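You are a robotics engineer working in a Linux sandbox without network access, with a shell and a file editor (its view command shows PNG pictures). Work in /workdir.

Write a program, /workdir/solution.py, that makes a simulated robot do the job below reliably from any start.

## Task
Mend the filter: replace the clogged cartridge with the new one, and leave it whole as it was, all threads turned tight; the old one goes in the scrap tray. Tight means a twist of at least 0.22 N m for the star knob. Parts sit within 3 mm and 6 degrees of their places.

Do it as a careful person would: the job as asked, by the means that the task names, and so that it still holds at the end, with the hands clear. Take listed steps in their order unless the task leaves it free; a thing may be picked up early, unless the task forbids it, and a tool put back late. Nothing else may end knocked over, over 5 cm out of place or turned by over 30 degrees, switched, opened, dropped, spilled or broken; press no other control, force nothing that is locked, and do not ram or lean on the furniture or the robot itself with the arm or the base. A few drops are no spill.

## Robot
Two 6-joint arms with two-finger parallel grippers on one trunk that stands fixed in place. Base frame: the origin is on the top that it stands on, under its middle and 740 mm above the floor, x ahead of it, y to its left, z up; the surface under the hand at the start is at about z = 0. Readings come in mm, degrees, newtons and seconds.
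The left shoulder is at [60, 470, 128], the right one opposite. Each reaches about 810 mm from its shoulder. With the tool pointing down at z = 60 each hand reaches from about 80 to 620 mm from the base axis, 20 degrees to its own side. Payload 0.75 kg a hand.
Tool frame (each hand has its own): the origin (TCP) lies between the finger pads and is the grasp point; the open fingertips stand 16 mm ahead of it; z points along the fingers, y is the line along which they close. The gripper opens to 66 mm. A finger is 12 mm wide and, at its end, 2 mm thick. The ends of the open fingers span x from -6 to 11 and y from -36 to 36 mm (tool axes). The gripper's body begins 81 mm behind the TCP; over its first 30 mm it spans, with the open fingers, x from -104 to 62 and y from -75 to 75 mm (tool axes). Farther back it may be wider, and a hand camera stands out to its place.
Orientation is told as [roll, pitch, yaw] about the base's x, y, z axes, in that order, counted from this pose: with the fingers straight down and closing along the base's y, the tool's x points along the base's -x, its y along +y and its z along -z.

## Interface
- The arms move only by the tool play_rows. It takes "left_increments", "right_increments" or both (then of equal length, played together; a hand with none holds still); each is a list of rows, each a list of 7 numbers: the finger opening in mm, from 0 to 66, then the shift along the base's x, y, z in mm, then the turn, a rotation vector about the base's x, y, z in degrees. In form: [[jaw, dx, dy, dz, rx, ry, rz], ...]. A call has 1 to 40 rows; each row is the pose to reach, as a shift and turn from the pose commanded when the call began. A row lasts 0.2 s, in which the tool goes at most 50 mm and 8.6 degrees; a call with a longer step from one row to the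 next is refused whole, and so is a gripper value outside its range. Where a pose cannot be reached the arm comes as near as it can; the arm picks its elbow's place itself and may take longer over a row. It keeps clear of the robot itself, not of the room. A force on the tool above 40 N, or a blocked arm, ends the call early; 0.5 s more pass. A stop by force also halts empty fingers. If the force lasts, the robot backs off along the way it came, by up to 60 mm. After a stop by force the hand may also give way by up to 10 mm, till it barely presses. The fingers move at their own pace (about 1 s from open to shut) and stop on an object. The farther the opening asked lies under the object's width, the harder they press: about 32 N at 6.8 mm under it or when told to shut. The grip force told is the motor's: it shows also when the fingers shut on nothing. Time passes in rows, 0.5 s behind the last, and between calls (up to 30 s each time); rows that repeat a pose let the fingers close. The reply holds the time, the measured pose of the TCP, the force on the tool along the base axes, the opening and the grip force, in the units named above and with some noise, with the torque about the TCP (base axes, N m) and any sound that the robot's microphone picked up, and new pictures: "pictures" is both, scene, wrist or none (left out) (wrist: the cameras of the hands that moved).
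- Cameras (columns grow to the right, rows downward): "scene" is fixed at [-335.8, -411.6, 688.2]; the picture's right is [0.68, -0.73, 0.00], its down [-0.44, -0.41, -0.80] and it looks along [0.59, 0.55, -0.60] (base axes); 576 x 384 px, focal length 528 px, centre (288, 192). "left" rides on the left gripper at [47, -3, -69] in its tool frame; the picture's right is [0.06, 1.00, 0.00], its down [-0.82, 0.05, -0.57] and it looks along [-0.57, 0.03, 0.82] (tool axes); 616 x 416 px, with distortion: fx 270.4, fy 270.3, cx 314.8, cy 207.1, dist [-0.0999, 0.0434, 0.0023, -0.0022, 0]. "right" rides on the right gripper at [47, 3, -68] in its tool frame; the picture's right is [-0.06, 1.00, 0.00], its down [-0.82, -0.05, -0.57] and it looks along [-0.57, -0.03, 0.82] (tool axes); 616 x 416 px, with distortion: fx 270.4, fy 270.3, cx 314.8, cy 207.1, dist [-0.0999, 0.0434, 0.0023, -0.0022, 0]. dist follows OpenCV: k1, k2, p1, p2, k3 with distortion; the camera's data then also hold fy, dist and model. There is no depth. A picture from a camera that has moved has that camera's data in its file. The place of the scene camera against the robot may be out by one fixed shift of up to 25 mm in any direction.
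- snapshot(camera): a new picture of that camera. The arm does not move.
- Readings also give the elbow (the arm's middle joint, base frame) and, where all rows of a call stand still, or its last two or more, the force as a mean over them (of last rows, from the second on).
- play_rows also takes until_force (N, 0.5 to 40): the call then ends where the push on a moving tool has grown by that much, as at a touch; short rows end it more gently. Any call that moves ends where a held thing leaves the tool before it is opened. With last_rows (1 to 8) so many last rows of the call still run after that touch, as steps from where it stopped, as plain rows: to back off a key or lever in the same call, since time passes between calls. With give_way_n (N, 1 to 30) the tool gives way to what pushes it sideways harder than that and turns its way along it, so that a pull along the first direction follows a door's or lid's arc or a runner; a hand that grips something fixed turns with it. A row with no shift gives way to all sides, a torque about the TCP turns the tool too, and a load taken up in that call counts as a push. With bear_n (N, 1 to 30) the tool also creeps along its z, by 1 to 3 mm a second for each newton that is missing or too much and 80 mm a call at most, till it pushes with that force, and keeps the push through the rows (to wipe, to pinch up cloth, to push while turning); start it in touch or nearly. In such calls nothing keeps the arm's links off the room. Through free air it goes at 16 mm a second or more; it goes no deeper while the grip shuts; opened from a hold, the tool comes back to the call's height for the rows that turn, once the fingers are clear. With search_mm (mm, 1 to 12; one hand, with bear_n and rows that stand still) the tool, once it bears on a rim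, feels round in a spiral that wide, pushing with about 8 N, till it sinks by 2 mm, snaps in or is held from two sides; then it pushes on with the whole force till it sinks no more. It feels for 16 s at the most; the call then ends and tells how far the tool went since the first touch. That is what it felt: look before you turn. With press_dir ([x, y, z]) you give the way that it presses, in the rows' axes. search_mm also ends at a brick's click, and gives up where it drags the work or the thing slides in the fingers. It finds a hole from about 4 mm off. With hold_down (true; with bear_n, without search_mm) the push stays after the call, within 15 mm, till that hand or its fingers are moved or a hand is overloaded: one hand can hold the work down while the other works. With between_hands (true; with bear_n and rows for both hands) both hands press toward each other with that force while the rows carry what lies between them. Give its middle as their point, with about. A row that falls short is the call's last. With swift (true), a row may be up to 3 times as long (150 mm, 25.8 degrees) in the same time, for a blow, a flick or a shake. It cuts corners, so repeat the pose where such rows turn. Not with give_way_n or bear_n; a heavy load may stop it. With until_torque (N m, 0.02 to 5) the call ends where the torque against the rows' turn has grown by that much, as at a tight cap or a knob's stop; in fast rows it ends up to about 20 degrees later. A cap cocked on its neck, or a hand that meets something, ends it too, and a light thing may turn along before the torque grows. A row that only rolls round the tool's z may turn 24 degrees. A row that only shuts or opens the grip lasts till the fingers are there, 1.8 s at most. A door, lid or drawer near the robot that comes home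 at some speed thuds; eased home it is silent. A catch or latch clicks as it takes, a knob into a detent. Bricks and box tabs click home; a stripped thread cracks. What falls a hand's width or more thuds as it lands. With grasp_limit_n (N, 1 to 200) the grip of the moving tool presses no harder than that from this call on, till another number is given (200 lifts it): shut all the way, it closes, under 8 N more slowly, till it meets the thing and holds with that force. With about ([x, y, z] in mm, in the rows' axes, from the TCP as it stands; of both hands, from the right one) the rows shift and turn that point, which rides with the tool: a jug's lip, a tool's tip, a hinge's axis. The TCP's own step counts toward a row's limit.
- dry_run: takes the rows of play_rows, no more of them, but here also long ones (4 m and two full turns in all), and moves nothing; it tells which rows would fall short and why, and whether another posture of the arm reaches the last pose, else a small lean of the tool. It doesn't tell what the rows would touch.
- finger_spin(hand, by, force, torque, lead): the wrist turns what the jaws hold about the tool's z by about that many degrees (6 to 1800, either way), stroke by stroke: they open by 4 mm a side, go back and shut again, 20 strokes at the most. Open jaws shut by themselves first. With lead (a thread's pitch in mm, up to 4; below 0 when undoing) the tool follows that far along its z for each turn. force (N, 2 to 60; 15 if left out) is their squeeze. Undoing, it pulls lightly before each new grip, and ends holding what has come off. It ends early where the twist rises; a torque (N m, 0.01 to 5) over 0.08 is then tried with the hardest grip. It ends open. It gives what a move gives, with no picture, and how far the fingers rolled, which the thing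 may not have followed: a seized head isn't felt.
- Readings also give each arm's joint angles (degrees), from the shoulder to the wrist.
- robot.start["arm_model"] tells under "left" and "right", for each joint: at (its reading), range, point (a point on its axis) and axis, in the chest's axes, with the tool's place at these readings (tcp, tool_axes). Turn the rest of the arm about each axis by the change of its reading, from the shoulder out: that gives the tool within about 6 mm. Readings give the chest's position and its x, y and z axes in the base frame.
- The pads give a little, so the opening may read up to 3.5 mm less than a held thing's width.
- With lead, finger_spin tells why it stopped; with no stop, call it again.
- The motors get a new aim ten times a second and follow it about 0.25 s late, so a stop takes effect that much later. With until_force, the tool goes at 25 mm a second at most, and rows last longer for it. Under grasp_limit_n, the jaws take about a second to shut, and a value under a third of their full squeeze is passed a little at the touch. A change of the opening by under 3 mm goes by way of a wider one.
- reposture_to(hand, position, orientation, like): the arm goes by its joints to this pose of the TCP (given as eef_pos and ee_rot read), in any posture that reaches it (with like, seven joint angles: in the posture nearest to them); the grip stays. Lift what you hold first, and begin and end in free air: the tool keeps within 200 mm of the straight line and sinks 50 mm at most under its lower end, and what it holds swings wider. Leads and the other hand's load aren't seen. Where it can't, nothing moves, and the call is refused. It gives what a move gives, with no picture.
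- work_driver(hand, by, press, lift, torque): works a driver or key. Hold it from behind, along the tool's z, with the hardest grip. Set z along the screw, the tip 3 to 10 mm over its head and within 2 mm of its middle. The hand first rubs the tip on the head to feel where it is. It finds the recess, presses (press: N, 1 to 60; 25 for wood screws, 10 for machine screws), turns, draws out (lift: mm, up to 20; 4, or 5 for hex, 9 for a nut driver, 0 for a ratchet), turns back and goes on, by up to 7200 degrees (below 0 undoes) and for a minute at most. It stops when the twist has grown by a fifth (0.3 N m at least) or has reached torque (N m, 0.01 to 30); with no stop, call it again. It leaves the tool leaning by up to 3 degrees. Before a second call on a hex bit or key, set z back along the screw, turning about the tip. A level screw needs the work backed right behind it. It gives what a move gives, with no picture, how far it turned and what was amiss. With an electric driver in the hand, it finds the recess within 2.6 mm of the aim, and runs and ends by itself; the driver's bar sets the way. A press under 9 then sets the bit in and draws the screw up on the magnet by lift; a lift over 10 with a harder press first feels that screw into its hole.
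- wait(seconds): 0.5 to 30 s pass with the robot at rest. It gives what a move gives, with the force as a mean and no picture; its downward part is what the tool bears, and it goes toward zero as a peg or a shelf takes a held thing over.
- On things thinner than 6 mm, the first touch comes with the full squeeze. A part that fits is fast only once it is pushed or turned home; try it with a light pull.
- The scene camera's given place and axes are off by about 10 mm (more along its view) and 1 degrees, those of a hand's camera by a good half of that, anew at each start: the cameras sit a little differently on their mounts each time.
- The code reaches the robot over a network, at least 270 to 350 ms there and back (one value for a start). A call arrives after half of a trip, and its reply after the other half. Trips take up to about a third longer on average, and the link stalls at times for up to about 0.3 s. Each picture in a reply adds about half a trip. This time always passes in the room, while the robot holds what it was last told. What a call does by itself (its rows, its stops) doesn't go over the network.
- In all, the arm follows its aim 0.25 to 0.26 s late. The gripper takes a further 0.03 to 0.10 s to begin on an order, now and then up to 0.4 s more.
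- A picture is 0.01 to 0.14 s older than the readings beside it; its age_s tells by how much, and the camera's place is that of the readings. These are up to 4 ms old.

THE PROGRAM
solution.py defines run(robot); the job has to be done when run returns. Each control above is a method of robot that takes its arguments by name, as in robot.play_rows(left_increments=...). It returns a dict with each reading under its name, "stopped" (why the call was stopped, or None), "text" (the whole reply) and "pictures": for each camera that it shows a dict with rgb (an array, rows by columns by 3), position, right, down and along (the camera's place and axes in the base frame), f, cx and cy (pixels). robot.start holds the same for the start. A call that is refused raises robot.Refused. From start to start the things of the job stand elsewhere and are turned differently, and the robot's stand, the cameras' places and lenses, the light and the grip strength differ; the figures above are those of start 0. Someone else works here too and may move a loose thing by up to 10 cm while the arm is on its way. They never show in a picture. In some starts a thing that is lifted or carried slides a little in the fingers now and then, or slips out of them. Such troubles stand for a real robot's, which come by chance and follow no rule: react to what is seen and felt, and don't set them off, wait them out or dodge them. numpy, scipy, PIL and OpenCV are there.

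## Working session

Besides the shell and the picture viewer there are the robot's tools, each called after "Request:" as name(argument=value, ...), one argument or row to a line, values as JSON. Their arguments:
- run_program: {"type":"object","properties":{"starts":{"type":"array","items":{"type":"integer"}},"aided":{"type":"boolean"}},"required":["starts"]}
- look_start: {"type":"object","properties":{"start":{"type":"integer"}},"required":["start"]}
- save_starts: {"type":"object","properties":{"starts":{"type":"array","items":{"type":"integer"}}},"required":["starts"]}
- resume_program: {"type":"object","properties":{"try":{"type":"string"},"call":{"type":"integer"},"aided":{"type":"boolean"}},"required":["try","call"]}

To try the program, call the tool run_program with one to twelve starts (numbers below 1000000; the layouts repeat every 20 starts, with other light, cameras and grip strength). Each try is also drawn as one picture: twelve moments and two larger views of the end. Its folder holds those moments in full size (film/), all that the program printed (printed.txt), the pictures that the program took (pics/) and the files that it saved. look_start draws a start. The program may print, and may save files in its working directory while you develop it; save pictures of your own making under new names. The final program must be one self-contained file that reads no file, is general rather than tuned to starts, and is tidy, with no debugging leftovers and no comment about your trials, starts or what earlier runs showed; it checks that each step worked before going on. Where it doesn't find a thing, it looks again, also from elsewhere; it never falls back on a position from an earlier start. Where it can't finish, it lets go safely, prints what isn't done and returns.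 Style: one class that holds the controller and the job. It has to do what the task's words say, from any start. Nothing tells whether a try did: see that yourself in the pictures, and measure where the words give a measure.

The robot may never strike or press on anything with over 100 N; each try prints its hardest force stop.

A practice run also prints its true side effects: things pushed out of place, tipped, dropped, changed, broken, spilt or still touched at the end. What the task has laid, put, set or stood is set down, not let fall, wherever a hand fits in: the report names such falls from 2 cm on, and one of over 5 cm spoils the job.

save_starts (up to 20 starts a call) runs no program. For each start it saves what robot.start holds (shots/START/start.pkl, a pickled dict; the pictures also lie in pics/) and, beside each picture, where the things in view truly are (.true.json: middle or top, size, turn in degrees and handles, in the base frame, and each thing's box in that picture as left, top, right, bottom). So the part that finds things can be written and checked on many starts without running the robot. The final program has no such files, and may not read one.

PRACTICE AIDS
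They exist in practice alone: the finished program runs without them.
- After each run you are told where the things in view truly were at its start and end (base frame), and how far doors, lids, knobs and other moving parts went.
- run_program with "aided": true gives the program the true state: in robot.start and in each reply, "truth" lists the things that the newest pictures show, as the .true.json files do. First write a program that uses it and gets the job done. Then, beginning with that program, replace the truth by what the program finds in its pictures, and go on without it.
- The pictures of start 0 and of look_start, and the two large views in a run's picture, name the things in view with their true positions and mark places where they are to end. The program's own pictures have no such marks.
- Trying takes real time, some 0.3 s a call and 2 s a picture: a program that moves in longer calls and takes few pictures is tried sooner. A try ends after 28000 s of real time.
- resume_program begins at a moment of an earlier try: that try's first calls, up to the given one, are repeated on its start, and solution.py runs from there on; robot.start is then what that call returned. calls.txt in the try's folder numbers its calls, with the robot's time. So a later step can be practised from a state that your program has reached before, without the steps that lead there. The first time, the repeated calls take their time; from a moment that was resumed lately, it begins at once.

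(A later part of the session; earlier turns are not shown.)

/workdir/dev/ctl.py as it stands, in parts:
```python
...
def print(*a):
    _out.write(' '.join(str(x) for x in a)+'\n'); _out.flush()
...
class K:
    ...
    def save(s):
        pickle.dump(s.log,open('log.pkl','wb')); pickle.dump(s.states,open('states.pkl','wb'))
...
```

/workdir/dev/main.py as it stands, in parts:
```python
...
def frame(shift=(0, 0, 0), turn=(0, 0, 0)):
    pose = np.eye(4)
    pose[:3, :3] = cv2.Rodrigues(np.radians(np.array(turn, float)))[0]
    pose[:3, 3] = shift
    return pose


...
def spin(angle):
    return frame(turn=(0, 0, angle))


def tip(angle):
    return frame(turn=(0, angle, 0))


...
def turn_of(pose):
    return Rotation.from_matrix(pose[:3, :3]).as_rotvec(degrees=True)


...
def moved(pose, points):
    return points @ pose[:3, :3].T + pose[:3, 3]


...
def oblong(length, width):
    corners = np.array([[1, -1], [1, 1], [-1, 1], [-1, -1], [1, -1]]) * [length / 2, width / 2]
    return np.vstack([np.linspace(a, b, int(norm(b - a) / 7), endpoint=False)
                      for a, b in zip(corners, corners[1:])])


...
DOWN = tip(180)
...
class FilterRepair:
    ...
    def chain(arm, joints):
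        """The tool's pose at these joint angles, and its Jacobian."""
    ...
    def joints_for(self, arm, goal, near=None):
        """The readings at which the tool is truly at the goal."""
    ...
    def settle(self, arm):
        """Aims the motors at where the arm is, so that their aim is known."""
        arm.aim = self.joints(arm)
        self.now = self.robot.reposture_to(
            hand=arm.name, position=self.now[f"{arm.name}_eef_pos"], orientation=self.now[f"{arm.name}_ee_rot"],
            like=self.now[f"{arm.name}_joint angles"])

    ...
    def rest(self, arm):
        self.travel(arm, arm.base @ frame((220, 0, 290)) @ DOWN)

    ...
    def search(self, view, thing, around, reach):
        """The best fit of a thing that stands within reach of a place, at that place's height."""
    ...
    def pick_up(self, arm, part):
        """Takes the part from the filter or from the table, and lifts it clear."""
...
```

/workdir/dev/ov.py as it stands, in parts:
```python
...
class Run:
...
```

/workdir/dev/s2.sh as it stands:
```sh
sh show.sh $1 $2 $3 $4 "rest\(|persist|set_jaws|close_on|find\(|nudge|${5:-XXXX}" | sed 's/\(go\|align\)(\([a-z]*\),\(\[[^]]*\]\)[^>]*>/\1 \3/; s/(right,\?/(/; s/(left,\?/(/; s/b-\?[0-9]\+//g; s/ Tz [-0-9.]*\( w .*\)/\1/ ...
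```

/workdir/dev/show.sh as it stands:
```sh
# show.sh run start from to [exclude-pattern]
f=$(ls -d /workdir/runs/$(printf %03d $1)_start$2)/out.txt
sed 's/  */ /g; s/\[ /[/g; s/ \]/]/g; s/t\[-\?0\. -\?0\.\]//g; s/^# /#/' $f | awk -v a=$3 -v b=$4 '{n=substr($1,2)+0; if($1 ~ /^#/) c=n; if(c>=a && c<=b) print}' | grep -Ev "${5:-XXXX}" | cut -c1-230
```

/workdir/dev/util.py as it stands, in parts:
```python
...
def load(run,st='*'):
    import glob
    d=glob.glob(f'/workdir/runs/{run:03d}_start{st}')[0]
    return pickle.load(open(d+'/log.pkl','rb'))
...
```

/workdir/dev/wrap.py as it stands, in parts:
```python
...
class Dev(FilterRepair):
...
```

```bash
cd /workdir/dev; grep -n "stopped=\|RAISED\|REFUSED" ../runs/020_start52/out.txt | cut -c1-150 | head -30; N=130 sh s2.sh 20 52 235 311
```

```text
323:# 225   474s       approach RAISED RuntimeError it is not where it was
324:# 225   474s     pick_up RAISED RuntimeError it is not where it was
325:# 225   474s   install RAISED RuntimeError it is not where it was
355:   !! #243 stopped=stopped in row 13 (left hand): the held thing left the tool; the commanded pose is now the measured one heard=None
356:# 244   515s     go RAISED RuntimeError the left arm was stopped: stopped in row 13 (left hand): the held thing left the tool; the commanded pose 
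357:# 244   515s   install RAISED RuntimeError the left arm was stopped: stopped in row 13 (left hand): the held thing left the tool; the commanded po
387:   !! #262 stopped=stopped in row 18 (left hand): the held thing left the tool; the commanded pose is now the measured one heard=None
388:# 263   556s     go RAISED RuntimeError the left arm was stopped: stopped in row 18 (left hand): the held thing left the tool; the commanded pose 
389:# 263   556s   install RAISED RuntimeError the left arm was stopped: stopped in row 18 (left hand): the held thing left the tool; the commanded po
419:   !! #281 stopped=stopped in row 6 (left hand): the held thing left the tool; the commanded pose is now the measured one heard=None
420:# 282   591s     go RAISED RuntimeError the left arm was stopped: stopped in row 6 (left hand): the held thing left the tool; the commanded pose i
421:# 282   591s   install RAISED RuntimeError the left arm was stopped: stopped in row 6 (left hand): the held thing left the tool; the commanded pos
442:# 292   611s       approach RAISED RuntimeError it is not where it was
443:# 292   611s     pick_up RAISED RuntimeError it is not where it was
444:# 292   611s   install RAISED RuntimeError it is not where it was
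465:# 302   630s       approach RAISED RuntimeError it is not where it was
466:# 302   630s     pick_up RAISED RuntimeError it is not where it was
467:# 302   630s   install RAISED RuntimeError it is not where it was
468:# 302   630s persist RAISED LookupError the cover went wrong time and again
#235 500s go [299.7 527.5 201.] [300.6 528.7 202.1]t[-0.5 -0.1] F[-3.8 0.3 -2.1] w 66.0
#236 502s go [299.7 527.5 98.9] [300.2 527.9 98.5]t[-0. -0.2] F[0.4 -0.1 2.6] w 66.0
#237 502s search(cover,[299.7 527.5 0.9]t[-0.3 0.2],10) -> (0.72,[299.1 528.2 3.]t[-0.5 0.2]) TRUE [296. 535. 33.]
#237 502s align [299.1 528.2 98.5] [300.2 527.9 98.5]t[-0. -0.2] F[0.4 -0.1 2.6] w 66.0
#238 506s go [299.1 528.2 70.] [298.6 527.7 69.2]t[-0.4 -0.1] F[0.7 -0.2 1.5] w 66.0
#239 506s search(cover,[299.1 528.2 3.]t[-0.5 0.2],10) -> (0.75,[298.9 528.5 3.2]t[-0.5 0.2]) TRUE [296. 535. 33.]
#239 506s align [298.9 528.5 70.2] [298.6 527.7 69.2]t[-0.4 -0.1] F[0.7 -0.2 1.5] w 66.0
#241 510s go [298.2 527.7 115.1] [298.7 527.7 114.6]t[0.2 0.2] F[0.2 0.4 -5.4] w 39.4
#242 510s check_hold() -> [299.3 527.3 49.3]t[-0.2 0.5] TRUE [297. 534. 79.] sc 0.60 hold [-0.7 -0.4 65.4]t[-0.4 -0.4] F[0.2 0.4 -5.4]
 !! #243 stopped=stopped in row 13 ( hand): the held thing left the tool; the commanded pose is now the measured one heard=None
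#244 515s go RAISED RuntimeError the left arm was stopped: stopped in row 13 ( hand): the held thing left the tool; the commanded pose is now the measured one
#244 515s install RAISED RuntimeError the left arm was stopped: stopped in row 13 ( hand): the held thing left the tool; the commanded pose is now the measured one
#244 515s recover()
#245 516s ease() -> [256.1 379.5 113.6]t[0.4 -0.5] F[-0.6 0.1 -1.9] w 0.0
#247 522s go [256.5 379.8 205.] [256.6 379.1 206.3]t[0.4 -0.6] F[-0.5 -0.2 -2.7] w 66.0
#247 522s install(cover)
#247 522s in_filter(cover)
#248 527s go [149.4 64.8 205.] [149.9 63.6 205.]t[0.2 0.1] F[-1.8 4.7 -2.7] w 66.0
#249 527s search(filter,[153.7 45.3 0.],120) -> (0.31,[154.2 44.8 -1.3]t[-0.2 -0.3]) TRUE [160. 50. 78.]
#249 527s search(filter,[153.7 45.3 0.],120) -> (0.61,[154.2 45.5 -0.]t[-0.5 -0.6]) TRUE [160. 50. 78.]
#249 527s search(cover,[153.6 44.7 77.]t[-0.5 -0.6],10) -> (0.17,[153.9 44.7 76.8]) TRUE [280. 467. 33.]
#249 527s locate_rod((new cartridge)) -> 0.62 [154. 45.2 -0.1] TRUE [160. 50. 78.]
#249 527s pick_up(cover)
#250 534s go [215.3 398.3 205.] [215.5 399.2 204.5]t[0.1 -0.3] F[3. -2.1 1.1] w 66.0
#251 534s search(cover,[256.1 379.5 0.]t[0.4 -0.5],120) -> (0.63,[280.8 459.5 0.5]t[-0.2 0.1]) TRUE [280. 467. 33.]
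#252 537s go [235.9 461.6 205.] [236.7 460.3 207.1]t[-0.4 0.1] F[-1.7 -0.3 -1.9] w 66.0
#253 537s search(cover,[280.8 459.5 0.]t[-0.2 0.1],120) -> (0.70,[282.4 459.1 0.2]t[-0.3 0.2]) TRUE [280. 467. 33.]
#253 537s approach(cover)
#254 540s go [282.4 459.1 201.] [283.4 459.7 203.5]t[-0.7 0.2] F[-3.1 0. -1.] w 66.0
#255 542s go [282.4 459.1 98.2] [282.4 459. 98.5]t[0.1 -0.1] F[0.4 0.7 1.5] w 66.0
#256 542s search(cover,[282.4 459.1 0.2]t[-0.3 0.2],10) -> (0.79,[282. 459.9 2.2]t[-0.4 0.2]) TRUE [280. 467. 33.]
#256 542s align [282. 459.9 98.5] [282.4 459. 98.5]t[0.1 -0.1] F[0.4 0.7 1.5] w 66.0
#257 545s go [282. 459.9 69.2] [282.5 459.5 69.3]t[0.1 -0.1] F[1. -0.4 2.3] w 66.0
#258 545s search(cover,[282. 459.9 2.2]t[-0.4 0.2],10) -> (0.80,[282.1 460.1 2.6]t[-0.5 0.2]) TRUE [280. 467. 33.]
#258 545s align [282.1 460.1 69.6] [282.5 459.5 69.3]t[0.1 -0.1] F[1. -0.4 2.3] w 66.0
#260 550s go [281.6 460. 115.5] [282.4 460.1 115.9]t[0.1 -0.1] F[-0.1 -0.1 -5.2] w 38.5
#261 550s check_hold() -> [282.9 459.8 50.3]t[-0.6 0.3] TRUE [282. 466. 80.] sc 0.65 hold [-0.6 -0.4 65.7]t[-0.7 -0.3] F[-0.1 -0.1 -5.2]
 !! #262 stopped=stopped in row 18 ( hand): the held thing left the tool; the commanded pose is now the measured one heard=None
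#263 556s go RAISED RuntimeError the left arm was stopped: stopped in row 18 ( hand): the held thing left the tool; the commanded pose is now the measured one
#263 556s install RAISED RuntimeError the left arm was stopped: stopped in row 18 ( hand): the held thing left the tool; the commanded pose is now the measured one
#263 556s recover()
#264 557s ease() -> [200.8 192.1 113.8]t[0.1 -1.2] F[-0.1 0.6 -1.7] w 0.0
#266 563s go [200.8 192. 205.] [200.5 191. 206.3]t[-0.1 -0.9] F[1.2 -0.1 -2.3] w 66.0
#266 563s install(cover)
#266 563s in_filter(cover)
#267 566s go [149.7 64.7 205.] [150.2 63.9 204.7]t[0. 0.2] F[-0.8 4.1 -3.] w 66.0
#268 566s search(filter,[154. 45.2 0.],120) -> (0.32,[154.3 44.8 -1.7]t[-0.2 -0.2]) TRUE [160. 50. 78.]
#268 566s search(filter,[154. 45.2 0.],120) -> (0.62,[154.1 45.7 0.4]t[-0.5 -0.5]) TRUE [160. 50. 78.]
#268 566s search(cover,[153.5 45. 77.4]t[-0.5 -0.5],10) -> (0.16,[154. 45.9 77.7]) TRUE [241. 239. 33.]
#268 566s locate_rod((new cartridge)) -> 0.62 [153.9 45.4 0.1] TRUE [160. 50. 78.]
#268 566s pick_up(cover)
#269 571s go [180.4 232.2 205.] [179.5 232.4 204.8]t[0.3 -0.2] F[2. -3.2 1.1] w 66.0
#270 571s search(cover,[200.8 192.1 0.]t[0.1 -1.2],120) -> (0.74,[236.8 233.7 1.3]t[-0.3 0.1]) TRUE [241. 239. 33.]
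#271 574s go [209.8 269.7 205.] [210.1 270.4 204.6]t[-0. -0.4] F[2.5 -2.8 1.5] w 66.0
#272 574s search(cover,[236.8 233.7 0.]t[-0.3 0.1],120) -> (0.70,[237.4 233.6 1.5]t[-0.2 0.]) TRUE [241. 239. 33.]
#272 574s approach(cover)
#273 576s go [237.4 233.6 201.] [238.8 233. 202.3]t[-0.3 0.1] F[-2.2 3.1 -1.4] w 66.0
#274 579s go [237.4 233.6 99.5] [236.8 233.6 99.3]t[-0. 0.1] F[1.2 -0.8 1.1] w 66.0
#275 579s search(cover,[237.4 233.6 1.5]t[-0.2 0.],10) -> (0.81,[238.1 233.8 1.8]t[-0.2 -0.1]) TRUE [241. 239. 33.]
#275 579s align [238.1 233.8 99.3] [236.8 233.6 99.3]t[-0. 0.1] F[1.2 -0.8 1.1] w 66.0
#276 582s go [238.1 233.8 68.8] [238.3 233.7 68.6]t[-0.2 0.2] F[-0.9 0.5 1.6] w 66.0
#277 582s search(cover,[238.1 233.8 1.8]t[-0.2 -0.1],10) -> (0.78,[238.6 234.1 1.6]t[-0.2 -0.]) TRUE [241. 239. 33.]
#277 582s align [238.6 234.1 68.6] [238.3 233.7 68.6]t[-0.2 0.2] F[-0.9 0.5 1.6] w 66.0
#279 587s go [237.9 234.3 116.] [237.7 234. 115.6]t[0.3 -0.4] F[-0.2 -0.1 -5.] w 38.6
#280 587s check_hold() -> [238.1 233.9 49.9]t[-0.1 -0.3] TRUE [241. 239. 81.] sc 0.64 hold [-0.8 0.3 65.7]t[-0.4 0.2] F[-0.2 -0.1 -5.]
 !! #281 stopped=stopped in row 6 ( hand): the held thing left the tool; the commanded pose is now the measured one heard=None
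#282 591s go RAISED RuntimeError the left arm was stopped: stopped in row 6 ( hand): the held thing left the tool; the commanded pose is now the measured one
#282 591s install RAISED RuntimeError the left arm was stopped: stopped in row 6 ( hand): the held thing left the tool; the commanded pose is now the measured one
#282 591s recover()
#283 592s ease() -> [211.7 175.3 116.]t[0.7 -0.4] F[-0.1 1.9 -2.3] w 0.0
#285 598s go [212. 174.5 205.] [211.8 174. 205.8]t[0.5 -0.] F[-0.3 0.5 -2.4] w 66.0
#285 598s install(cover)
#285 598s in_filter(cover)
#286 600s go [149.6 64.9 205.] [150.4 64.2 205.5]t[-0.4 0.1] F[0.1 5.5 -2.4] w 66.0
#287 600s search(filter,[153.9 45.4 0.],120) -> (0.28,[154.1 44.8 -1.9]t[0. -0.1]) TRUE [160. 50. 78.]
#287 600s search(filter,[153.9 45.4 0.],120) -> (0.60,[154.1 45.8 0.2]t[-0.5 -0.6]) TRUE [160. 50. 78.]
#287 600s search(cover,[153.5 45. 77.2]t[-0.5 -0.6],10) -> (0.15,[153.6 46.2 77.9]t[0.1 -0.1]) TRUE [214. 177. 40.]
#287 600s locate_rod((new cartridge)) -> 0.61 [153.9 45.5 0.1] TRUE [160. 50. 78.]
#287 600s pick_up(cover)
#288 606s go [191.1 215.3 205.] [190.1 214.7 204.6]t[-0. 0.3] F[2.1 -4.1 0.6] w 66.0
#289 606s search(cover,[211.7 175.3 0.]t[0.7 -0.4],120) -> (0.43,[208.9 165.4 0.8]t[0.2 -0.1]) TRUE [214. 177. 40.]
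#289 606s approach(cover)
#290 608s go [208.9 165.4 201.] [210.5 164.8 202.]t[-0.2 -0.2] F[-0.7 2.8 -2.] w 66.0
#291 611s go [208.9 165.4 98.8] [207.5 165.2 98.2]t[-0.2 0.1] F[0.6 -0.3 1.8] w 66.0
#292 611s search(cover,[208.9 165.4 0.8]t[0.2 -0.1],10) -> (0.27,[208.1 165.9 3.4]t[-0.3 0.1]) TRUE [214. 177. 40.]
#292 611s approach RAISED RuntimeError it is not where it was
#292 611s pick_up RAISED RuntimeError it is not where it was
#292 611s install RAISED RuntimeError it is not where it was
#292 611s recover()
#293 613s ease() -> [207.2 165.7 97.8]t[-0.1 -0.1] F[-1.8 1.5 -1.3] w 66.0
#295 618s go [207.3 165.6 205.] [207.4 163.8 206.6]t[-0.2 0.2] F[0.4 0.1 -2.5] w 66.0
#295 618s install(cover)
#295 618s in_filter(cover)
#296 620s go [149.5 65. 205.] [150.1 63.8 205.]t[0.2 0.2] F[-1.4 4.7 -2.9] w 66.0
#297 620s search(filter,[153.9 45.5 0.],120) -> (0.30,[154. 44.7 -1.7]t[0.1 -0.2]) TRUE [160. 50. 78.]
#297 620s search(filter,[153.9 45.5 0.],120) -> (0.59,[153.9 45.5 0.1]t[-0.5 -0.6]) TRUE [160. 50. 78.]
#297 620s search(cover,[153.3 44.8 77.1]t[-0.5 -0.6],10) -> (0.26,[150.9 54.6 78.2]t[0.2 -0.2]) TRUE [214. 177. 40.]
#297 620s locate_rod((new cartridge)) -> 0.60 [153.7 45.3 0.] TRUE [160. 50. 78.]
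#297 620s pick_up(cover)
#298 625s go [189.1 205.8 205.] [190.3 204.7 204.1]t[-0.2 0.1] F[2.4 -4.3 2.] w 66.0
#299 625s search(cover,[208.9 165.4 0.]t[0.2 -0.1],120) -> (0.42,[208.6 164.9 0.9]t[0.1 -0.2]) TRUE [214. 177. 40.]
#299 625s approach(cover)
#300 628s go [208.6 164.9 201.] [208.8 164.4 202.3]t[-0.1 0.3] F[-0.5 4.5 -2.2] w 66.0
#301 630s go [208.6 164.9 98.9] [208.3 163.4 98.3]t[-0.1 0.1] F[0.7 -0.7 2.2] w 66.0
#302 630s search(cover,[208.6 164.9 0.9]t[0.1 -0.2],10) -> (0.24,[207.5 165.3 1.9]t[0.2 0.1]) TRUE [214. 177. 40.]
#302 630s approach RAISED RuntimeError it is not where it was
#302 630s pick_up RAISED RuntimeError it is not where it was
#302 630s install RAISED RuntimeError it is not where it was
#302 630s recover()
#303 632s ease() -> [208.2 163.6 98.2] F[-0.8 2.6 -2.5] w 66.0
#305 637s go [208.2 163.4 205.] [207.7 162.4 206.2]t[-0.1 0.] F[-0.3 0.5 -2.9] w 66.0
#306 639s go [207.7 162.4 250.] [207.7 161.3 250.6]t[-0.2 0.4] F[-0.1 1.2 -2.5] w 66.0
#307 644s go [280. 469.9 290.] [279.7 469.8 291.8]t[-0.3 0.3] F[-3.1 0.1 -2.6] w 66.0
#307 644s recover()
#308 645s ease() -> [282.8 -469.4 292.6]t[-0.8 -0.2] F[-0.2 0.6 -0.9] w 66.0
#310 648s go [282.8 -469.4 292.7] [282.8 -469.4 292.8]t[-0.8 -0.2] F[0.2 0.4 -1.5] w 66.0
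#311 649s go [280. -470.1 290.] [279.8 -469.7 290.]t[0.1 -0.1] F[4.5 0.2 1.5] w 66.0
```

```bash
cd /workdir/runs; for d in 0*_start*; do if [ -f $d/out.txt ]; then grep -n "stopped=.*left the tool" $d/out.txt | while read l; do n=${l%%:*}; p=$(head -$n $d/out.txt | grep "pick_up(" | tail -1 | sed 's/.*pick_up//'); s=$(head -$n $d/out.txt | grep -E " (park|scrap|install)\(" | tail -1 | awk '{print $NF}'); prev=$(sed -n "$((n-1))p" $d/out.txt | cut -c1-90); echo "$d $s $(echo $l | grep -o 'row [0-9]*') $(echo $l | grep -o 'heard.*') | $prev"; done; fi; done; echo; ls -d 0*_start* | wc -l
```

```text
015_start1 cartridge) row 22 heard=None | # 159   372s       lift(left)
017_start25 cartridge) row 19 heard=None | # 157   363s       set_jaws(left,0) -> [133.9 -47.8 103.4]t[-1.6  9.6]b98 F[-0.7  2.9  4. 
017_start25 install(right,cover) row 11 heard=None | # 244   546s       set_jaws(right,0) -> [ 341.5 -501.8   65.4]t[ 0.7 -0.4]b173 F[-0.2 -0.5
017_start30 cartridge) row 20 heard=None | # 169   377s       set_jaws(left,0) -> [249.8 -45.9 107.6]t[-5.3 14.5]b110 F[ 1.4 -2.2  0.
018_start32 cartridge) row 10 heard=None | # 200   441s       set_jaws(left,0) -> [157.7 237.9  81. ]t[-0.   0.2]b113 F[ 1.2 -2.4  5.
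018_start36 park(right,cover) row 6 heard=thud | # 138   315s     go(right,[ 342.2 -449.9  234.4]t[-0.1  0.3]b-176) -> [ 342.2 -449.8  236.
018_start39 cartridge) row 12 heard=thud | # 177   400s       check_hold(left) -> [180.6  -0.2 164.8]t[ 0.1 -0.4]b-75  TRUE [190.   0
018_start43 park(right,cover) row 6 heard=thud | # 129   303s     go(right,[ 258.3 -518.2  236.9]t[-0.3 -0.1]b166) -> [ 259.5 -518.4  237.7
019_start0  row 8 heard=None | # 190   402s     set_jaws(right,0) -> [ 213.3 -244.9   81.1]t[ 0.  -0.2]b-124 F[-0.8 -1.6 
020_start46 park(right,knob) row 9 heard=thud, thud | # 104   246s     go(right,[ 249.5 -185.2  203.1]t[-0.5  0.5]b-124) -> [ 248.1 -184.   202.
020_start52 install(left,cover) row 13 heard=None | # 242   510s       check_hold(left) -> [299.3 527.3  49.3]t[-0.2  0.5]b14  TRUE [297. 534.
020_start52 install(left,cover) row 18 heard=None | # 261   550s       check_hold(left) -> [282.9 459.8  50.3]t[-0.6  0.3]b-3  TRUE [282. 466.
020_start52 install(left,cover) row 6 heard=None | # 280   587s       check_hold(left) -> [238.1 233.9  49.9]t[-0.1 -0.3]b-53  TRUE [241. 239
020_start54 install(left,cover) row 8 heard=None | # 233   509s       set_jaws(left,0) -> [339.2 409.8  66.4]t[ 0.2 -0.2]b168 F[-1.1  0.7  4.

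86
```

```bash
cd /workdir/dev; cat > t16.py <<'E'
import glob,re,numpy as np
for d in sorted(glob.glob('/workdir/runs/0*_start*')):
    if int(d.split('/')[-1][:3])<12 or '019_' in d: continue
    try: L=open(d+'/out.txt').read().split('\n')
    except: continue
    last=None
    for l in L:
        if 'pick_up(' in l: last=None; part=l.split('pick_up')[1]
        m=re.search(r'hold \[([^]]*)\]t\[([^]]*)\]',l)
        if m:
            h=np.array(list(map(float,(m[1]+' '+m[2]).split())))
            if last is not None and (np.abs(h-last)[2]>2.5 or np.abs(h-last)[3:].max()>4): print(d[-11:],part,l[:12],(h-last).round(1))
            last=h
E
python t16.py | head -70
```

```text
/014_start0 (right,knob) # 116   266s [1.6 0.1 1.7 4.8 0. ]
/014_start3 (right,cover) # 145   350s [ 5.  -0.1 -0.2  5.6 -0.3]
/014_start3 (right,cover) # 155   376s [ 7.5  0.  -1.4  8.9 -0. ]
/014_start3 (right,new cartridge) # 262   606s [-27.4   0.1  -3.2 -17.6   0.1]
/014_start4 (left,new cartridge) # 205   471s [-32.8  -0.6  -4.  -20.7  -0.4]
015_start14 (left,cover) # 137   309s [ 2.1  0.  13.9  2.4  0. ]
/015_start6 (right,knob) # 112   261s [2.5 0.2 3.4 7.9 0.5]
/015_start7 (right,cover) # 244   542s [1.2 0.1 4.6 2.  0. ]
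017_start24 (right,clogged cartridge) # 167   369s [-38.1   0.7  -2.1 -24.9   0.4]
017_start25 (left,clogged cartridge) # 179   417s [ 2.9 -0.2  7.1  1.7 -0.1]
017_start25 (right,cover) # 268   601s [1.4 0.5 3.7 2.3 0.4]
017_start27 (right,cover) # 252   558s [ 1.7 -0.1  5.3  1.5 -0. ]
017_start29 (right,knob) # 110   260s [1.1 0.2 2.6 3.9 0.3]
017_start30 (left,clogged cartridge) # 194   434s [2.1 0.  4.3 1.1 0.1]
018_start33 (right,knob) # 115   264s [ 0.9  0.  15.9  0.5  0.1]
018_start36 (right,knob) # 117   268s [2.4 0.2 0.8 6.7 0.2]
018_start36 (left,clogged cartridge) # 191   419s [ 1.7 -0.2  4.4  1.5 -0.2]
018_start38 (right,cover) # 235   508s [0.6 0.1 4.1 0.7 0.1]
018_start39 (right,cover) # 149   340s [1.2 0.  4.5 1.2 0. ]
020_start47 (right,cover) # 238   505s [1.8 0.3 4.8 2.4 0.1]
020_start48 (right,cover) # 139   316s [ 0.9 -0.2  4.5  1.2 -0.2]
020_start48 (left,clogged cartridge) # 170   382s [ 0.7 -0.2  2.9  0.6 -0.2]
020_start49 (right,knob) # 131   286s [ 2.   0.   1.1  5.6 -0.1]
020_start52 (left,knob) # 109   246s [ 1.6 -0.1  1.6  4.6 -0.2]
020_start52 (left,cover) # 136   300s [ 2.7 -0.4 10.4  2.8 -0.4]
020_start54 (left,knob) # 116   264s [0.5 0.  7.  2.6 0. ]
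020_start54 (left,cover) # 139   314s [ 0.8  0.   3.9  0.9 -0.1]
020_start55 (right,knob) # 111   258s [1.4 0.2 1.4 4.9 0.4]
```

```bash
cd /workdir/dev; python ov.py 20:52:289,292 20:46:115,128; python - <<'E'
import sys; sys.path.insert(0,'/workdir/dev')
from ov import *
R=Run(20,52); print([t for t in R.log[289][2]['truth'] if 'cover' in t['name']])
R=Run(20,46); print([t for t in R.log[128][2]['truth'] if 'knob' in t['name']])
print(R.log[129][2]['text']); print(np.array(R.log[129][1]['right_increments']))
E
cat t13.py; cat t15.py; cat samp.py
```

```text
[{'name': 'filter cover', 'centre': [214.0, 177.0, 40.0], 'size': [88.0, 88.0, 65.0], 'yaw': 108.0, 'tilt': 14, 'foot_top_z': [-6.0, 87.0]}]
[{'name': 'star knob', 'centre': [201.0, -419.0, 17.0], 'size': [38.0, 44.0, 30.0], 'yaw': 5.0, 'tilt': 65, 'foot_top_z': [-15.0, 49.0]}]
clock: 299.4
left_eef_pos: [282.5, 459.9, 295.4]
left_ee_rot: [-3.0, -0.9, 3.1]
left_contact_force: [-0.1, 0.1, -0.6]
left_wrist_torque: [0.04, 0.03, 0.02]
left_gripper_width: 65.9
left_gripper_force: 0.0
left_joint angles: [0.0, -25.0, 0.0, 101.5, 3.0, 102.4, 3.7]
left_elbow: [-13.0, 470.0, 425.0]
right_eef_pos: [195.0, -417.7, 64.3]
right_ee_rot: [0.8, 0.3, 45.4]
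right_contact_force: [1.4, 0.2, 2.2]
right_wrist_torque: [-0.02, 0.13, -0.02]
right_gripper_width: 65.5
right_gripper_force: 0.1
right_joint angles: [20.4, -33.1, 0.0, 152.6, 0.7, 61.2, -25.4]
right_elbow: [-47.1, -510.1, 412.0]
right hand out of reach, approached as far as the arm can: row 9 (row 9: the arm would meet the robot's body; short by 4.0 mm and 1.0 degrees)
right joints allow a turn about the tool's z of: [60.0, 0.0]
chest position: [-0.0, 0.0, 127.9]
chest axes: [[1.0, 0.0, 0.0], [0.0, 1.0, 0.0], [0.0, 0.0, 1.0]]
[[  66.    -0.1   -0.1   -3.5    0.    -0.1    1.2]
 [  66.    -2.    -0.8  -16.1   -0.    -0.1    3.7]
 [  66.    -4.9   -2.   -35.4   -0.1   -0.2    7.5]
 [  66.    -8.4   -3.6  -59.1   -0.1   -0.3   12.1]
 [  66.   -12.2   -5.3  -85.1   -0.3    0.    17.1]
 [  66.   -15.9   -6.8 -108.7   -0.3   -0.    21.7]
 [  66.   -18.9   -8.  -127.9   -0.3   -0.1   25.5]
 [  66.   -20.9   -8.9 -140.4   -0.3   -0.1   28. ]
 [  66.   -21.6   -9.1 -144.8   -0.3   -0.1   28.9]
 [  66.   -21.6   -9.1 -144.8   -0.3   -0.1   28.9]]
from ov import *
import time
S=pickle.load(open('/tmp/samp.pkl','rb')); j=Run(19,22).j; ims=[];L=[]; k=int(sys.argv[1])
P={p.name:p for p in(KNOB,COVER,NEW,OLD)}
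S=[s for s in S if s[5]['rgb'].shape[0]==416 and (s[0]=='knob')==k and (s[3],s[4]) not in((11,201),(11,204),(11,199),(12,232)) and s[3]!=7]
for nm,t,run,st,n,p,meta in S[:35]:
    v=j.view_of(p,*meta[1:]); c=np.array(t['centre']); d=norm(c-v.camera[:3,3]); t0=time.time()
    V=[P[nm]]+[f for f in FALLEN if f.name==nm]
    res=[(*j.search(v,th,frame((c[0]+20,c[1]-15,0)),120),th) for th in V]
    sc,pose,th=best(res); mid=(pose@getattr(th,'lie',np.eye(4))@up(P[nm].height/2))[:3,3]
    print(nm[:5],st,n,t['tilt'],'d%.0f'%d,' '.join('%.2f/%3.0f'%(r[0],r[1][2,3]) for r in res),mid-c,'%.0fs'%(time.time()-t0),flush=True)
    px=j.project(v,mid).astype(int); h=int((32 if nm=='knob' else 70)*270/d); v.rgb=p['rgb']
    im=overlay(j,v,[(th,pose)],4,(max(px[0]-h,0),max(px[1]-h,0),px[0]+h,px[1]+h))
    if im.size: ims.append(cv2.resize(im,(220,220),interpolation=cv2.INTER_AREA)); L.append(f'{st}#{n} {sc:.2f}')
sheet(ims,f'/tmp/a{k}.png',8,L)
from ov import *
P={p.name:p for p in(KNOB,COVER,NEW,OLD)}
if sys.argv[1]=='0':
  for run,st in((18,43),(18,39),(15,14)):
    R=Run(run,st); j=R.j
    for kind,meta,a,k,r,truth in R.fits:
        if kind=='search' and a[2]==200:
            v=R.view(meta); out=[]
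            for th in [KNOB,COVER,NEW]+FALLEN[1:]:
                sc,p=j.search(v,th,a[1],200)
                near=min(truth.values(),key=lambda t:norm(p[:2,3]-t.get('centre',t.get('top'))[:2]))['name'].split()[-1][:4] if truth else ''
                out.append('%.2f%-8s'%(sc,(near+'%3.0f'%p[2,3]) if sc>.28 else ''))
            print(st,meta[0],*out,flush=True)
else:
  res={n:[] for n in P}
  for st in range(32,43):
    R=Run(18,st); j=R.j
    for kind,meta,a,k,r,truth in R.fits:
        if kind=='search' and a[2]==120 and a[0].name in P and r[0]>.3:
            v=R.view(meta); x=[j.search(v,th,a[1],120) for th in FALLEN if th.name==a[0].name]
            res[a[0].name].append('%.2f/%.0f:'%(r[0],r[1][2,3])+'%.2f'%max(s-(p[2,3]/20)**2 for s,p in x))
  for n in res: print(n,*res[n])
from ov import *
TRUE={"knob":"star knob","cover":"filter cover"}
def collect():
    S=[]
    for d in sorted(glob.glob('/workdir/runs/01[89]_start*')+glob.glob('/workdir/runs/0[2-9]?_start*')):
        run,st=d.split('/')[-1].split('_start'); R=Run(int(run),st); seen=set()
        for f in R.fits:
            n=f[1][0]
            if n in seen or hasattr(f[2][0],'edges'): continue
            seen.add(n)
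            for nm in('knob','cover','new cartridge','clogged cartridge'):
                t=f[5].get(TRUE.get(nm,nm))
                if t and t.get('tilt',0)>30 and 0<t['centre'][2]<40:
                    p=R.pic(n); v=R.j.view_of(p,*f[1][1:]); c=np.array(t['centre']); px=R.j.project(v,c)
                    if R.j.sample(v.clear,px) and (norm(c-v.camera[:3,3])<430 or v.rgb.shape[0]==384 and f[2][0].name==nm): S.append((nm,t,int(run),int(st),n,p,f[1]))
    pickle.dump(S,open('/tmp/samp.pkl','wb')); return S
if __name__=='__main__':
    S=collect(); j=Run(19,22).j; ims=[];L=[]
    for nm,t,run,st,n,p,meta in S:
        v=j.view_of(p,*meta[1:]); c=np.array(t['centre']); d=norm(c-v.camera[:3,3])
        if d>300: continue
        px=j.project(v,c); h=int((32 if nm=='knob' else 70)*270/d)
        im=cv2.getRectSubPix(p['rgb'],(2*h,2*h),tuple(px)); ims.append(cv2.resize(im[::-1,::-1],(260,260),interpolation=cv2.INTER_CUBIC)); L.append(f'{st}#{n} {t["tilt"]}')
    print(len(S),len(ims)); sheet(ims,'/tmp/a.png',7,L)
```

View /tmp/a.png

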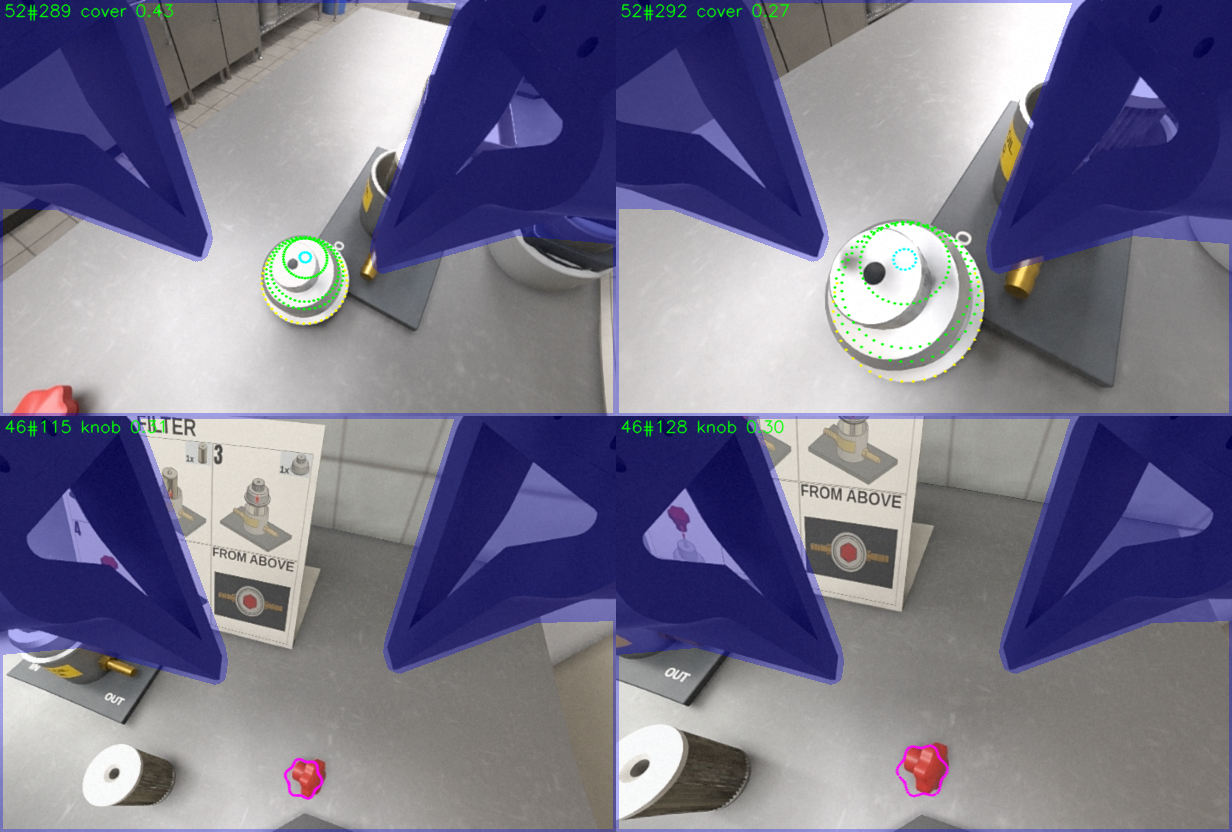

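```bash
cd /workdir/dev; cp main.py main_v3.py; cat > reach.py <<'E'


def experiment(self):
    arm = self.arms[1]
    for a in self.arms:
        self.settle(a); self.rest(a)
    rng = np.random.default_rng(0); out = []
    start = self.chain(arm, arm.aim)[0]
    while len(out) < 700:
        r, ang, z = rng.uniform(70, 330), rng.uniform(-30, 100), rng.uniform(25, 130)
        if len(out) > 520:
            r, ang = rng.uniform(280, 520), rng.uniform(70, 110)
        lean, side, roll = rng.uniform(-50, 65) * (1 if len(out) <= 520 else 0.4), rng.normal(0, 12), rng.uniform(-180, 180)
        goal = arm.base @ spin(ang) @ frame((r, 0, z)) @ tip(-lean) @ frame(turn=(side, 0, 0)) @ spin(roll) @ DOWN
        try:
            q = self.joints_for(arm, goal)
        except RuntimeError:
            continue
        mid = arm.aim.copy(); mid[[0, 5]] = q[[0, 5]]
        poses = [self.chain(arm, a + s * (b - a))[0] for a, b in ((arm.aim, mid), (mid, q)) for s in (0.25, 0.5, 0.75, 1)]
        rows = [[66.0, *map(float, (p - start)[:3, 3]), *map(float, turn_of(p @ inv(start)))] for p in poses]
        try:
            t = self.robot.dry_run(right_increments=rows)["text"]
        except self.robot.Refused as e:
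            t = "REFUSED " + str(e)
        out.append(((r, ang, z, lean, side, roll), goal, q, t))
    pickle.dump(out, open("reach.pkl", "wb"))


Dev.run = experiment
E
cat main.py wrap.py reach.py > ../solution.py
```

```text
(no output)
```

Request:
run_program(
  starts=[0],
  aided=true,
)

```text
start 0: the program ran to its end; ended at 229 s after 704 calls; force stops 0; side effects: none; picture: runs/021_start0/film.png
truly, at the start (base frame, mm): new cartridge middle [225.0, -269.0, 45.0], turned -105.0 degrees; filter cover middle [240.0, -50.0, 110.0], turned -90.0 degrees; star knob middle [240.0, -50.0, 157.0], turned -90.0 degrees; filter scrap top [150.0, 224.0, 4.0], turned -55.0 degrees; oil filter bowl middle [240.0, -50.0, 78.0], turned -90.0 degrees; scrap tray middle [150.0, 224.0, 18.0], turned -55.0 degrees; oil filter leaflet middle [535.0, -46.0, 133.0], turned -102.0 degrees
truly, at the end (base frame, mm): new cartridge middle [225.0, -269.0, 45.0], turned -105.0 degrees; filter cover middle [240.0, -50.0, 110.0], turned -90.0 degrees; star knob middle [240.0, -50.0, 157.0], turned -90.0 degrees; filter scrap top [150.0, 224.0, 4.0], turned -55.0 degrees; scrap tray middle [150.0, 224.0, 18.0], turned -55.0 degrees
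clock 11.6 calls 705 cpu 5
```

```bash
cd /workdir/dev; cat > t17.py <<'E'
from ov import *
import collections,re
O=pickle.load(open('/workdir/runs/021_start0/reach.pkl','rb')); j=Run(21,0).j; arm=j.arms[1]
print(arm.limits, arm.points, arm.tool[:3,3])
print(collections.Counter(re.sub(r'[-\d.]+','N',o[3])[:110] for o in O).most_common(8))
rows=[]
for p,goal,q,t in O:
    bad='row 8' in t or 'rows' in t and re.search(r'\b8\b',t.split('(')[0]) and 'short' in t
    body=moved(goal,np.c_[oblong(166,150)-[21,0],np.full(88,-95)])
    rb=norm(body[:,:2]-arm.base[:2,3],axis=1).min(); w=moved(goal,np.array([0,0,-185.]))
    rows.append((bool(bad),*p,*q,rb,norm(w[:2]-arm.base[:2,3]),norm(w-[60,-470,128])))
A=np.array(rows); np.save('/tmp/A.npy',A)
B=A[A[:,0]>0]; print(len(B)); print(B[np.argsort(B[:,9])][:45,1:].round().astype(int))
import matplotlib; matplotlib.use('Agg'); import matplotlib.pyplot as P
f,a=P.subplots(1,3,figsize=(16,6))
for x,(i,k) in zip(a,((9,11),(13,14),(8,9))): x.scatter(A[:,i],A[:,k],c=np.where(A[:,0],'r','g'),s=8)
P.savefig('/tmp/a.png')
E
python t17.py
```

```text
[[-175.  175.]
 [-104.   70.]
 [   2.  178.]
 [-175.  175.]
 [-105.  126.]
 [-175.  175.]] [[  60.  -470.    80.1]
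 [  60.  -470.   128.1]
 [ 108.8 -412.7  424.6]
 [ 234.7 -264.9  472.4]
 [ 297.7 -191.   496.4]
 [ 296.9 -192.2  391.6]] [ 296.2 -193.3  296.7]
[('every row is in reach', 391), ("right hand would fall short: row N (row N: the arm would meet the robot's body; short by N mm and N degrees; n", 144), ('right hand would fall short: row N, N, N, N, N (row N: joint N at its end (N is at the shoulder); short by N m', 79), ("right hand would fall short: row N, N (row N: the arm would meet the robot's body; short by N mm and N degrees", 49), ('right hand would fall short: row N, N, N, N, N, N (row N: joint N at its end (N is at the shoulder); short by ', 20), ('right hand would fall short: row N, N (row N: joint N at its end (N is at the shoulder); short by N mm and N d', 5), ('right hand would fall short: row N (row N: joint N at its end (N is at the shoulder); short by N mm and N degr', 3), ('right hand would fall short: row N, N, N (row N: joint N at its end (N is at the shoulder); short by N mm and ', 3)]
149
[[ 493   98   98  -19   36   46   86   47   50   33  107  -49  431  553  564]
 [ 414   90  120  -11    8   78   86   21   83    7   87  -82  352  450  482]
 [ 418   94   78  -11   10   46   90   24   87    9   80  -52  340  452  470]
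 [ 426   94   35   -7   21 -175   85   28   92   21   72  158  331  452  458]
 [ 326   95   25  -41   -5 -102   97   33   93   -3   96  103  328  447  448]
 [ 405   99   93   -6   -7   76  102   17   94   -7   75  -70  328  424  449]
 [ 463   87   25   11   -9  -98   92   23   99  -14   47  111  363  428  435]
 [ 450   91   54   10   10  -35   86   19  100   14   53   21  345  420  433]
 [ 449   90   30    9    2 -110   89   21  101    3   49  107  338  421  429]
 [ 453  108   34   13    5  -80  106   19  103    8   44   72  350  411  420]
 [ 447  110   87   18   17 -148  102   13  104   25   51  123  298  397  418]
 [ 447  101  103   20   -9   77  106    9  105  -14   47  -63  332  385  412]
 [ 419  109   73   11   10   50  104   12  107   14   52  -64  305  384  404]
 [ 403   99   55   12    5  -93   96   10  113    7   46   85  310  365  381]
 [ 355   95   33    3   -1   26   96    9  118   -2   50  -24  266  346  358]
 [ 423  101   46   24    8  -92   97   10  119   20   30   70  316  350  360]
 [ 266   37   27  -24  -18  141   47   14  119  -14   74 -128  189  343  348]
 [ 148   97   63  -40   -4   78  100    1  134   -2   86  -76  149  268  278]
 [ 278   33  110   19   -4  149   36  -22  138   -8   45 -140  126  218  268]
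 [ 148   25   28  -36   -8   53   31    4  138   -5   75  -47  125  256  261]
 [ 134   64   75  -33   14   85   53   -8  139    8   84  -96  123  236  255]
 [ 104   71   95  -44    4   45   68   -8  139    2   94  -47  101  233  253]
 [ 117   83   64  -42    0   96   84   -3  140    0   85  -96  124  240  252]
 [ 118    8   85  -34    2  -24    7  -13  141    1   86   22  107  220  247]
 [ 122   93   64  -36    6 -106   88   -7  141    3   82  101  112  230  245]
 [ 118   25   65  -36  -18   45   40   -6  142   -9   84  -31   99  229  242]
 [  76   43  115  -41   -1 -121   44  -19  143    0   98  121   66  197  234]
 [  75   26  122  -40  -20  147   45  -20  143   -7  100 -133   43  196  234]
 [ 127   64   44  -32   -2   58   66   -6  143   -1   75  -56   96  225  236]
 [  83   88   86  -45    2  -64   86  -10  143    1   91   63   87  214  232]
 [  91   72   85  -41  -27 -140   95   -8  144  -10   91  158   63  216  231]
 [  93   65   72  -40   13  -20   53   -9  144    5   86   11  103  214  229]
 [ 132   18   38  -28   -9  -85   27   -7  144   -6   71   94  110  219  231]
 [ 102  -24   93  -27    9  152  -32  -23  145    5   86 -160   41  187  226]
 [ 104  -12   94  -25   -4 -153   -8  -24  145   -2   85  157   38  183  226]
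 [ 151  -21   78  -11    3   80  -24  -25  145    2   70  -83   93  185  227]
 [  93  -23   48  -40   -1  -46  -23   -5  146    0   80   46   81  213  221]
 [  90   42   45  -42    4  116   38   -3  146    2   80 -119   86  214  221]
 [ 107   80   68  -28  -23   39  103  -13  146  -12   81  -17   82  200  220]
 [ 151  -30   79   -7    2  -60  -32  -28  147    2   69   57   68  174  220]
 [  86  -29  108  -21   -5   71  -23  -34  147   -3   89  -65   42  153  216]
 [ 162   -6   30  -12   19 -117  -24  -10  147   16   61   91  100  207  220]
 [  70   33   89  -39  -21  109   54  -15  147   -7   91  -94   73  191  213]
 [ 135   -6   93   -6    2   90   -9  -34  147    2   73  -94   70  154  215]
 [ 115   20   62  -22    1   38   19  -20  148    1   75  -40   66  186  214]]Traceback (most recent call last):
  File "/workdir/dev/t17.py", line 14, in <module>
    import matplotlib; matplotlib.use('Agg'); import matplotlib.pyplot as P
    ^^^^^^^^^^^^^^^^^
ModuleNotFoundError: No module named 'matplotlib'
```

```bash
cd /workdir/dev; cat > t17.py <<'E'
from ov import *
import collections,re
O=pickle.load(open('/workdir/runs/021_start0/reach.pkl','rb')); j=Run(21,0).j; arm=j.arms[1]
rows=[]
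print([ (np.round(o[2]),o[3][:160]) for o in O if 'joint' in o[3]][:4])
print(sorted(round(o[2][0]) for o in O if 'joint' in o[3])[:12], max(o[2][0] for o in O if 'every' in o[3]))
for p,goal,q,t in O:
    if 'at its end' in t: continue
    bad='body' in t
    body=moved(goal,np.c_[oblong(166,150)-[21,0],np.full(88,-95)])
    rb=norm(body[:,:2]-arm.base[:2,3],axis=1).min(); w=moved(goal,np.array([0,0,-200.]))
    rows.append((bool(bad),*p,*q,rb,norm(w[:2]-arm.base[:2,3]),norm(w-[60,-470,128]),norm(goal[:3,3]-[60,-470,128])))
A=np.array(rows); np.save('/tmp/A.npy',A)
im=np.full((600,1500,3),255,np.uint8)
for n,(i,k,nm) in enumerate(((9,11,'j3 / j5'),(13,9,'rbody / j3'),(1,4,'r / lean'))):
    x,y=A[:,i],A[:,k]; fx=lambda v:int(n*500+40+(v-x.min())/np.ptp(x)*440); fy=lambda v:int(560-(v-y.min())/np.ptp(y)*520)
    for a in A: cv2.circle(im,(fx(a[i]),fy(a[k])),3,(0,0,255) if a[0] else (0,160,0),-1)
    for v in np.linspace(x.min(),x.max(),8): cv2.putText(im,'%.0f'%v,(fx(v)-10,590),0,.4,(0,0,0))
    for v in np.linspace(y.min(),y.max(),10): cv2.putText(im,'%.0f'%v,(n*500,fy(v)),0,.4,(0,0,0))
    cv2.putText(im,nm,(n*500+200,20),0,.6,(0,0,0))
cv2.imwrite('/tmp/a.png',im)
E
python t17.py
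```

```text
[(array([  88.,  -41.,  174., -103.,   27.,  -63.]), 'right hand would fall short: row 7, 8 (row 7: joint 6 at its end (1 is at the shoulder); short by 5.0 mm and 37.0 degrees; no clear posture reaches the last pos'), (array([  92.,   -5.,  140.,    0.,   83., -154.]), 'right hand would fall short: row 3, 4, 5, 6, 7, 8 (row 3: joint 6 at its end (1 is at the shoulder); short by 19.0 mm and 64.0 degrees; another posture of the a'), (array([ 102.,   -3.,  160., -157.,   27.,   -1.]), 'right hand would fall short: row 7, 8 (row 7: joint 4 at its end (1 is at the shoulder); short by 13.0 mm and 35.0 degrees; another posture of the arm reaches t'), (array([  99.,  -15.,  132.,   -2.,   78., -128.]), 'right hand would fall short: row 4, 5, 6, 7, 8 (row 4: joint 6 at its end (1 is at the shoulder); short by 18.0 mm and 52.0 degrees; another posture of the arm ')]
[-26, -15, 16, 22, 24, 33, 36, 39, 40, 43, 46, 47] 128.40882706991565
```

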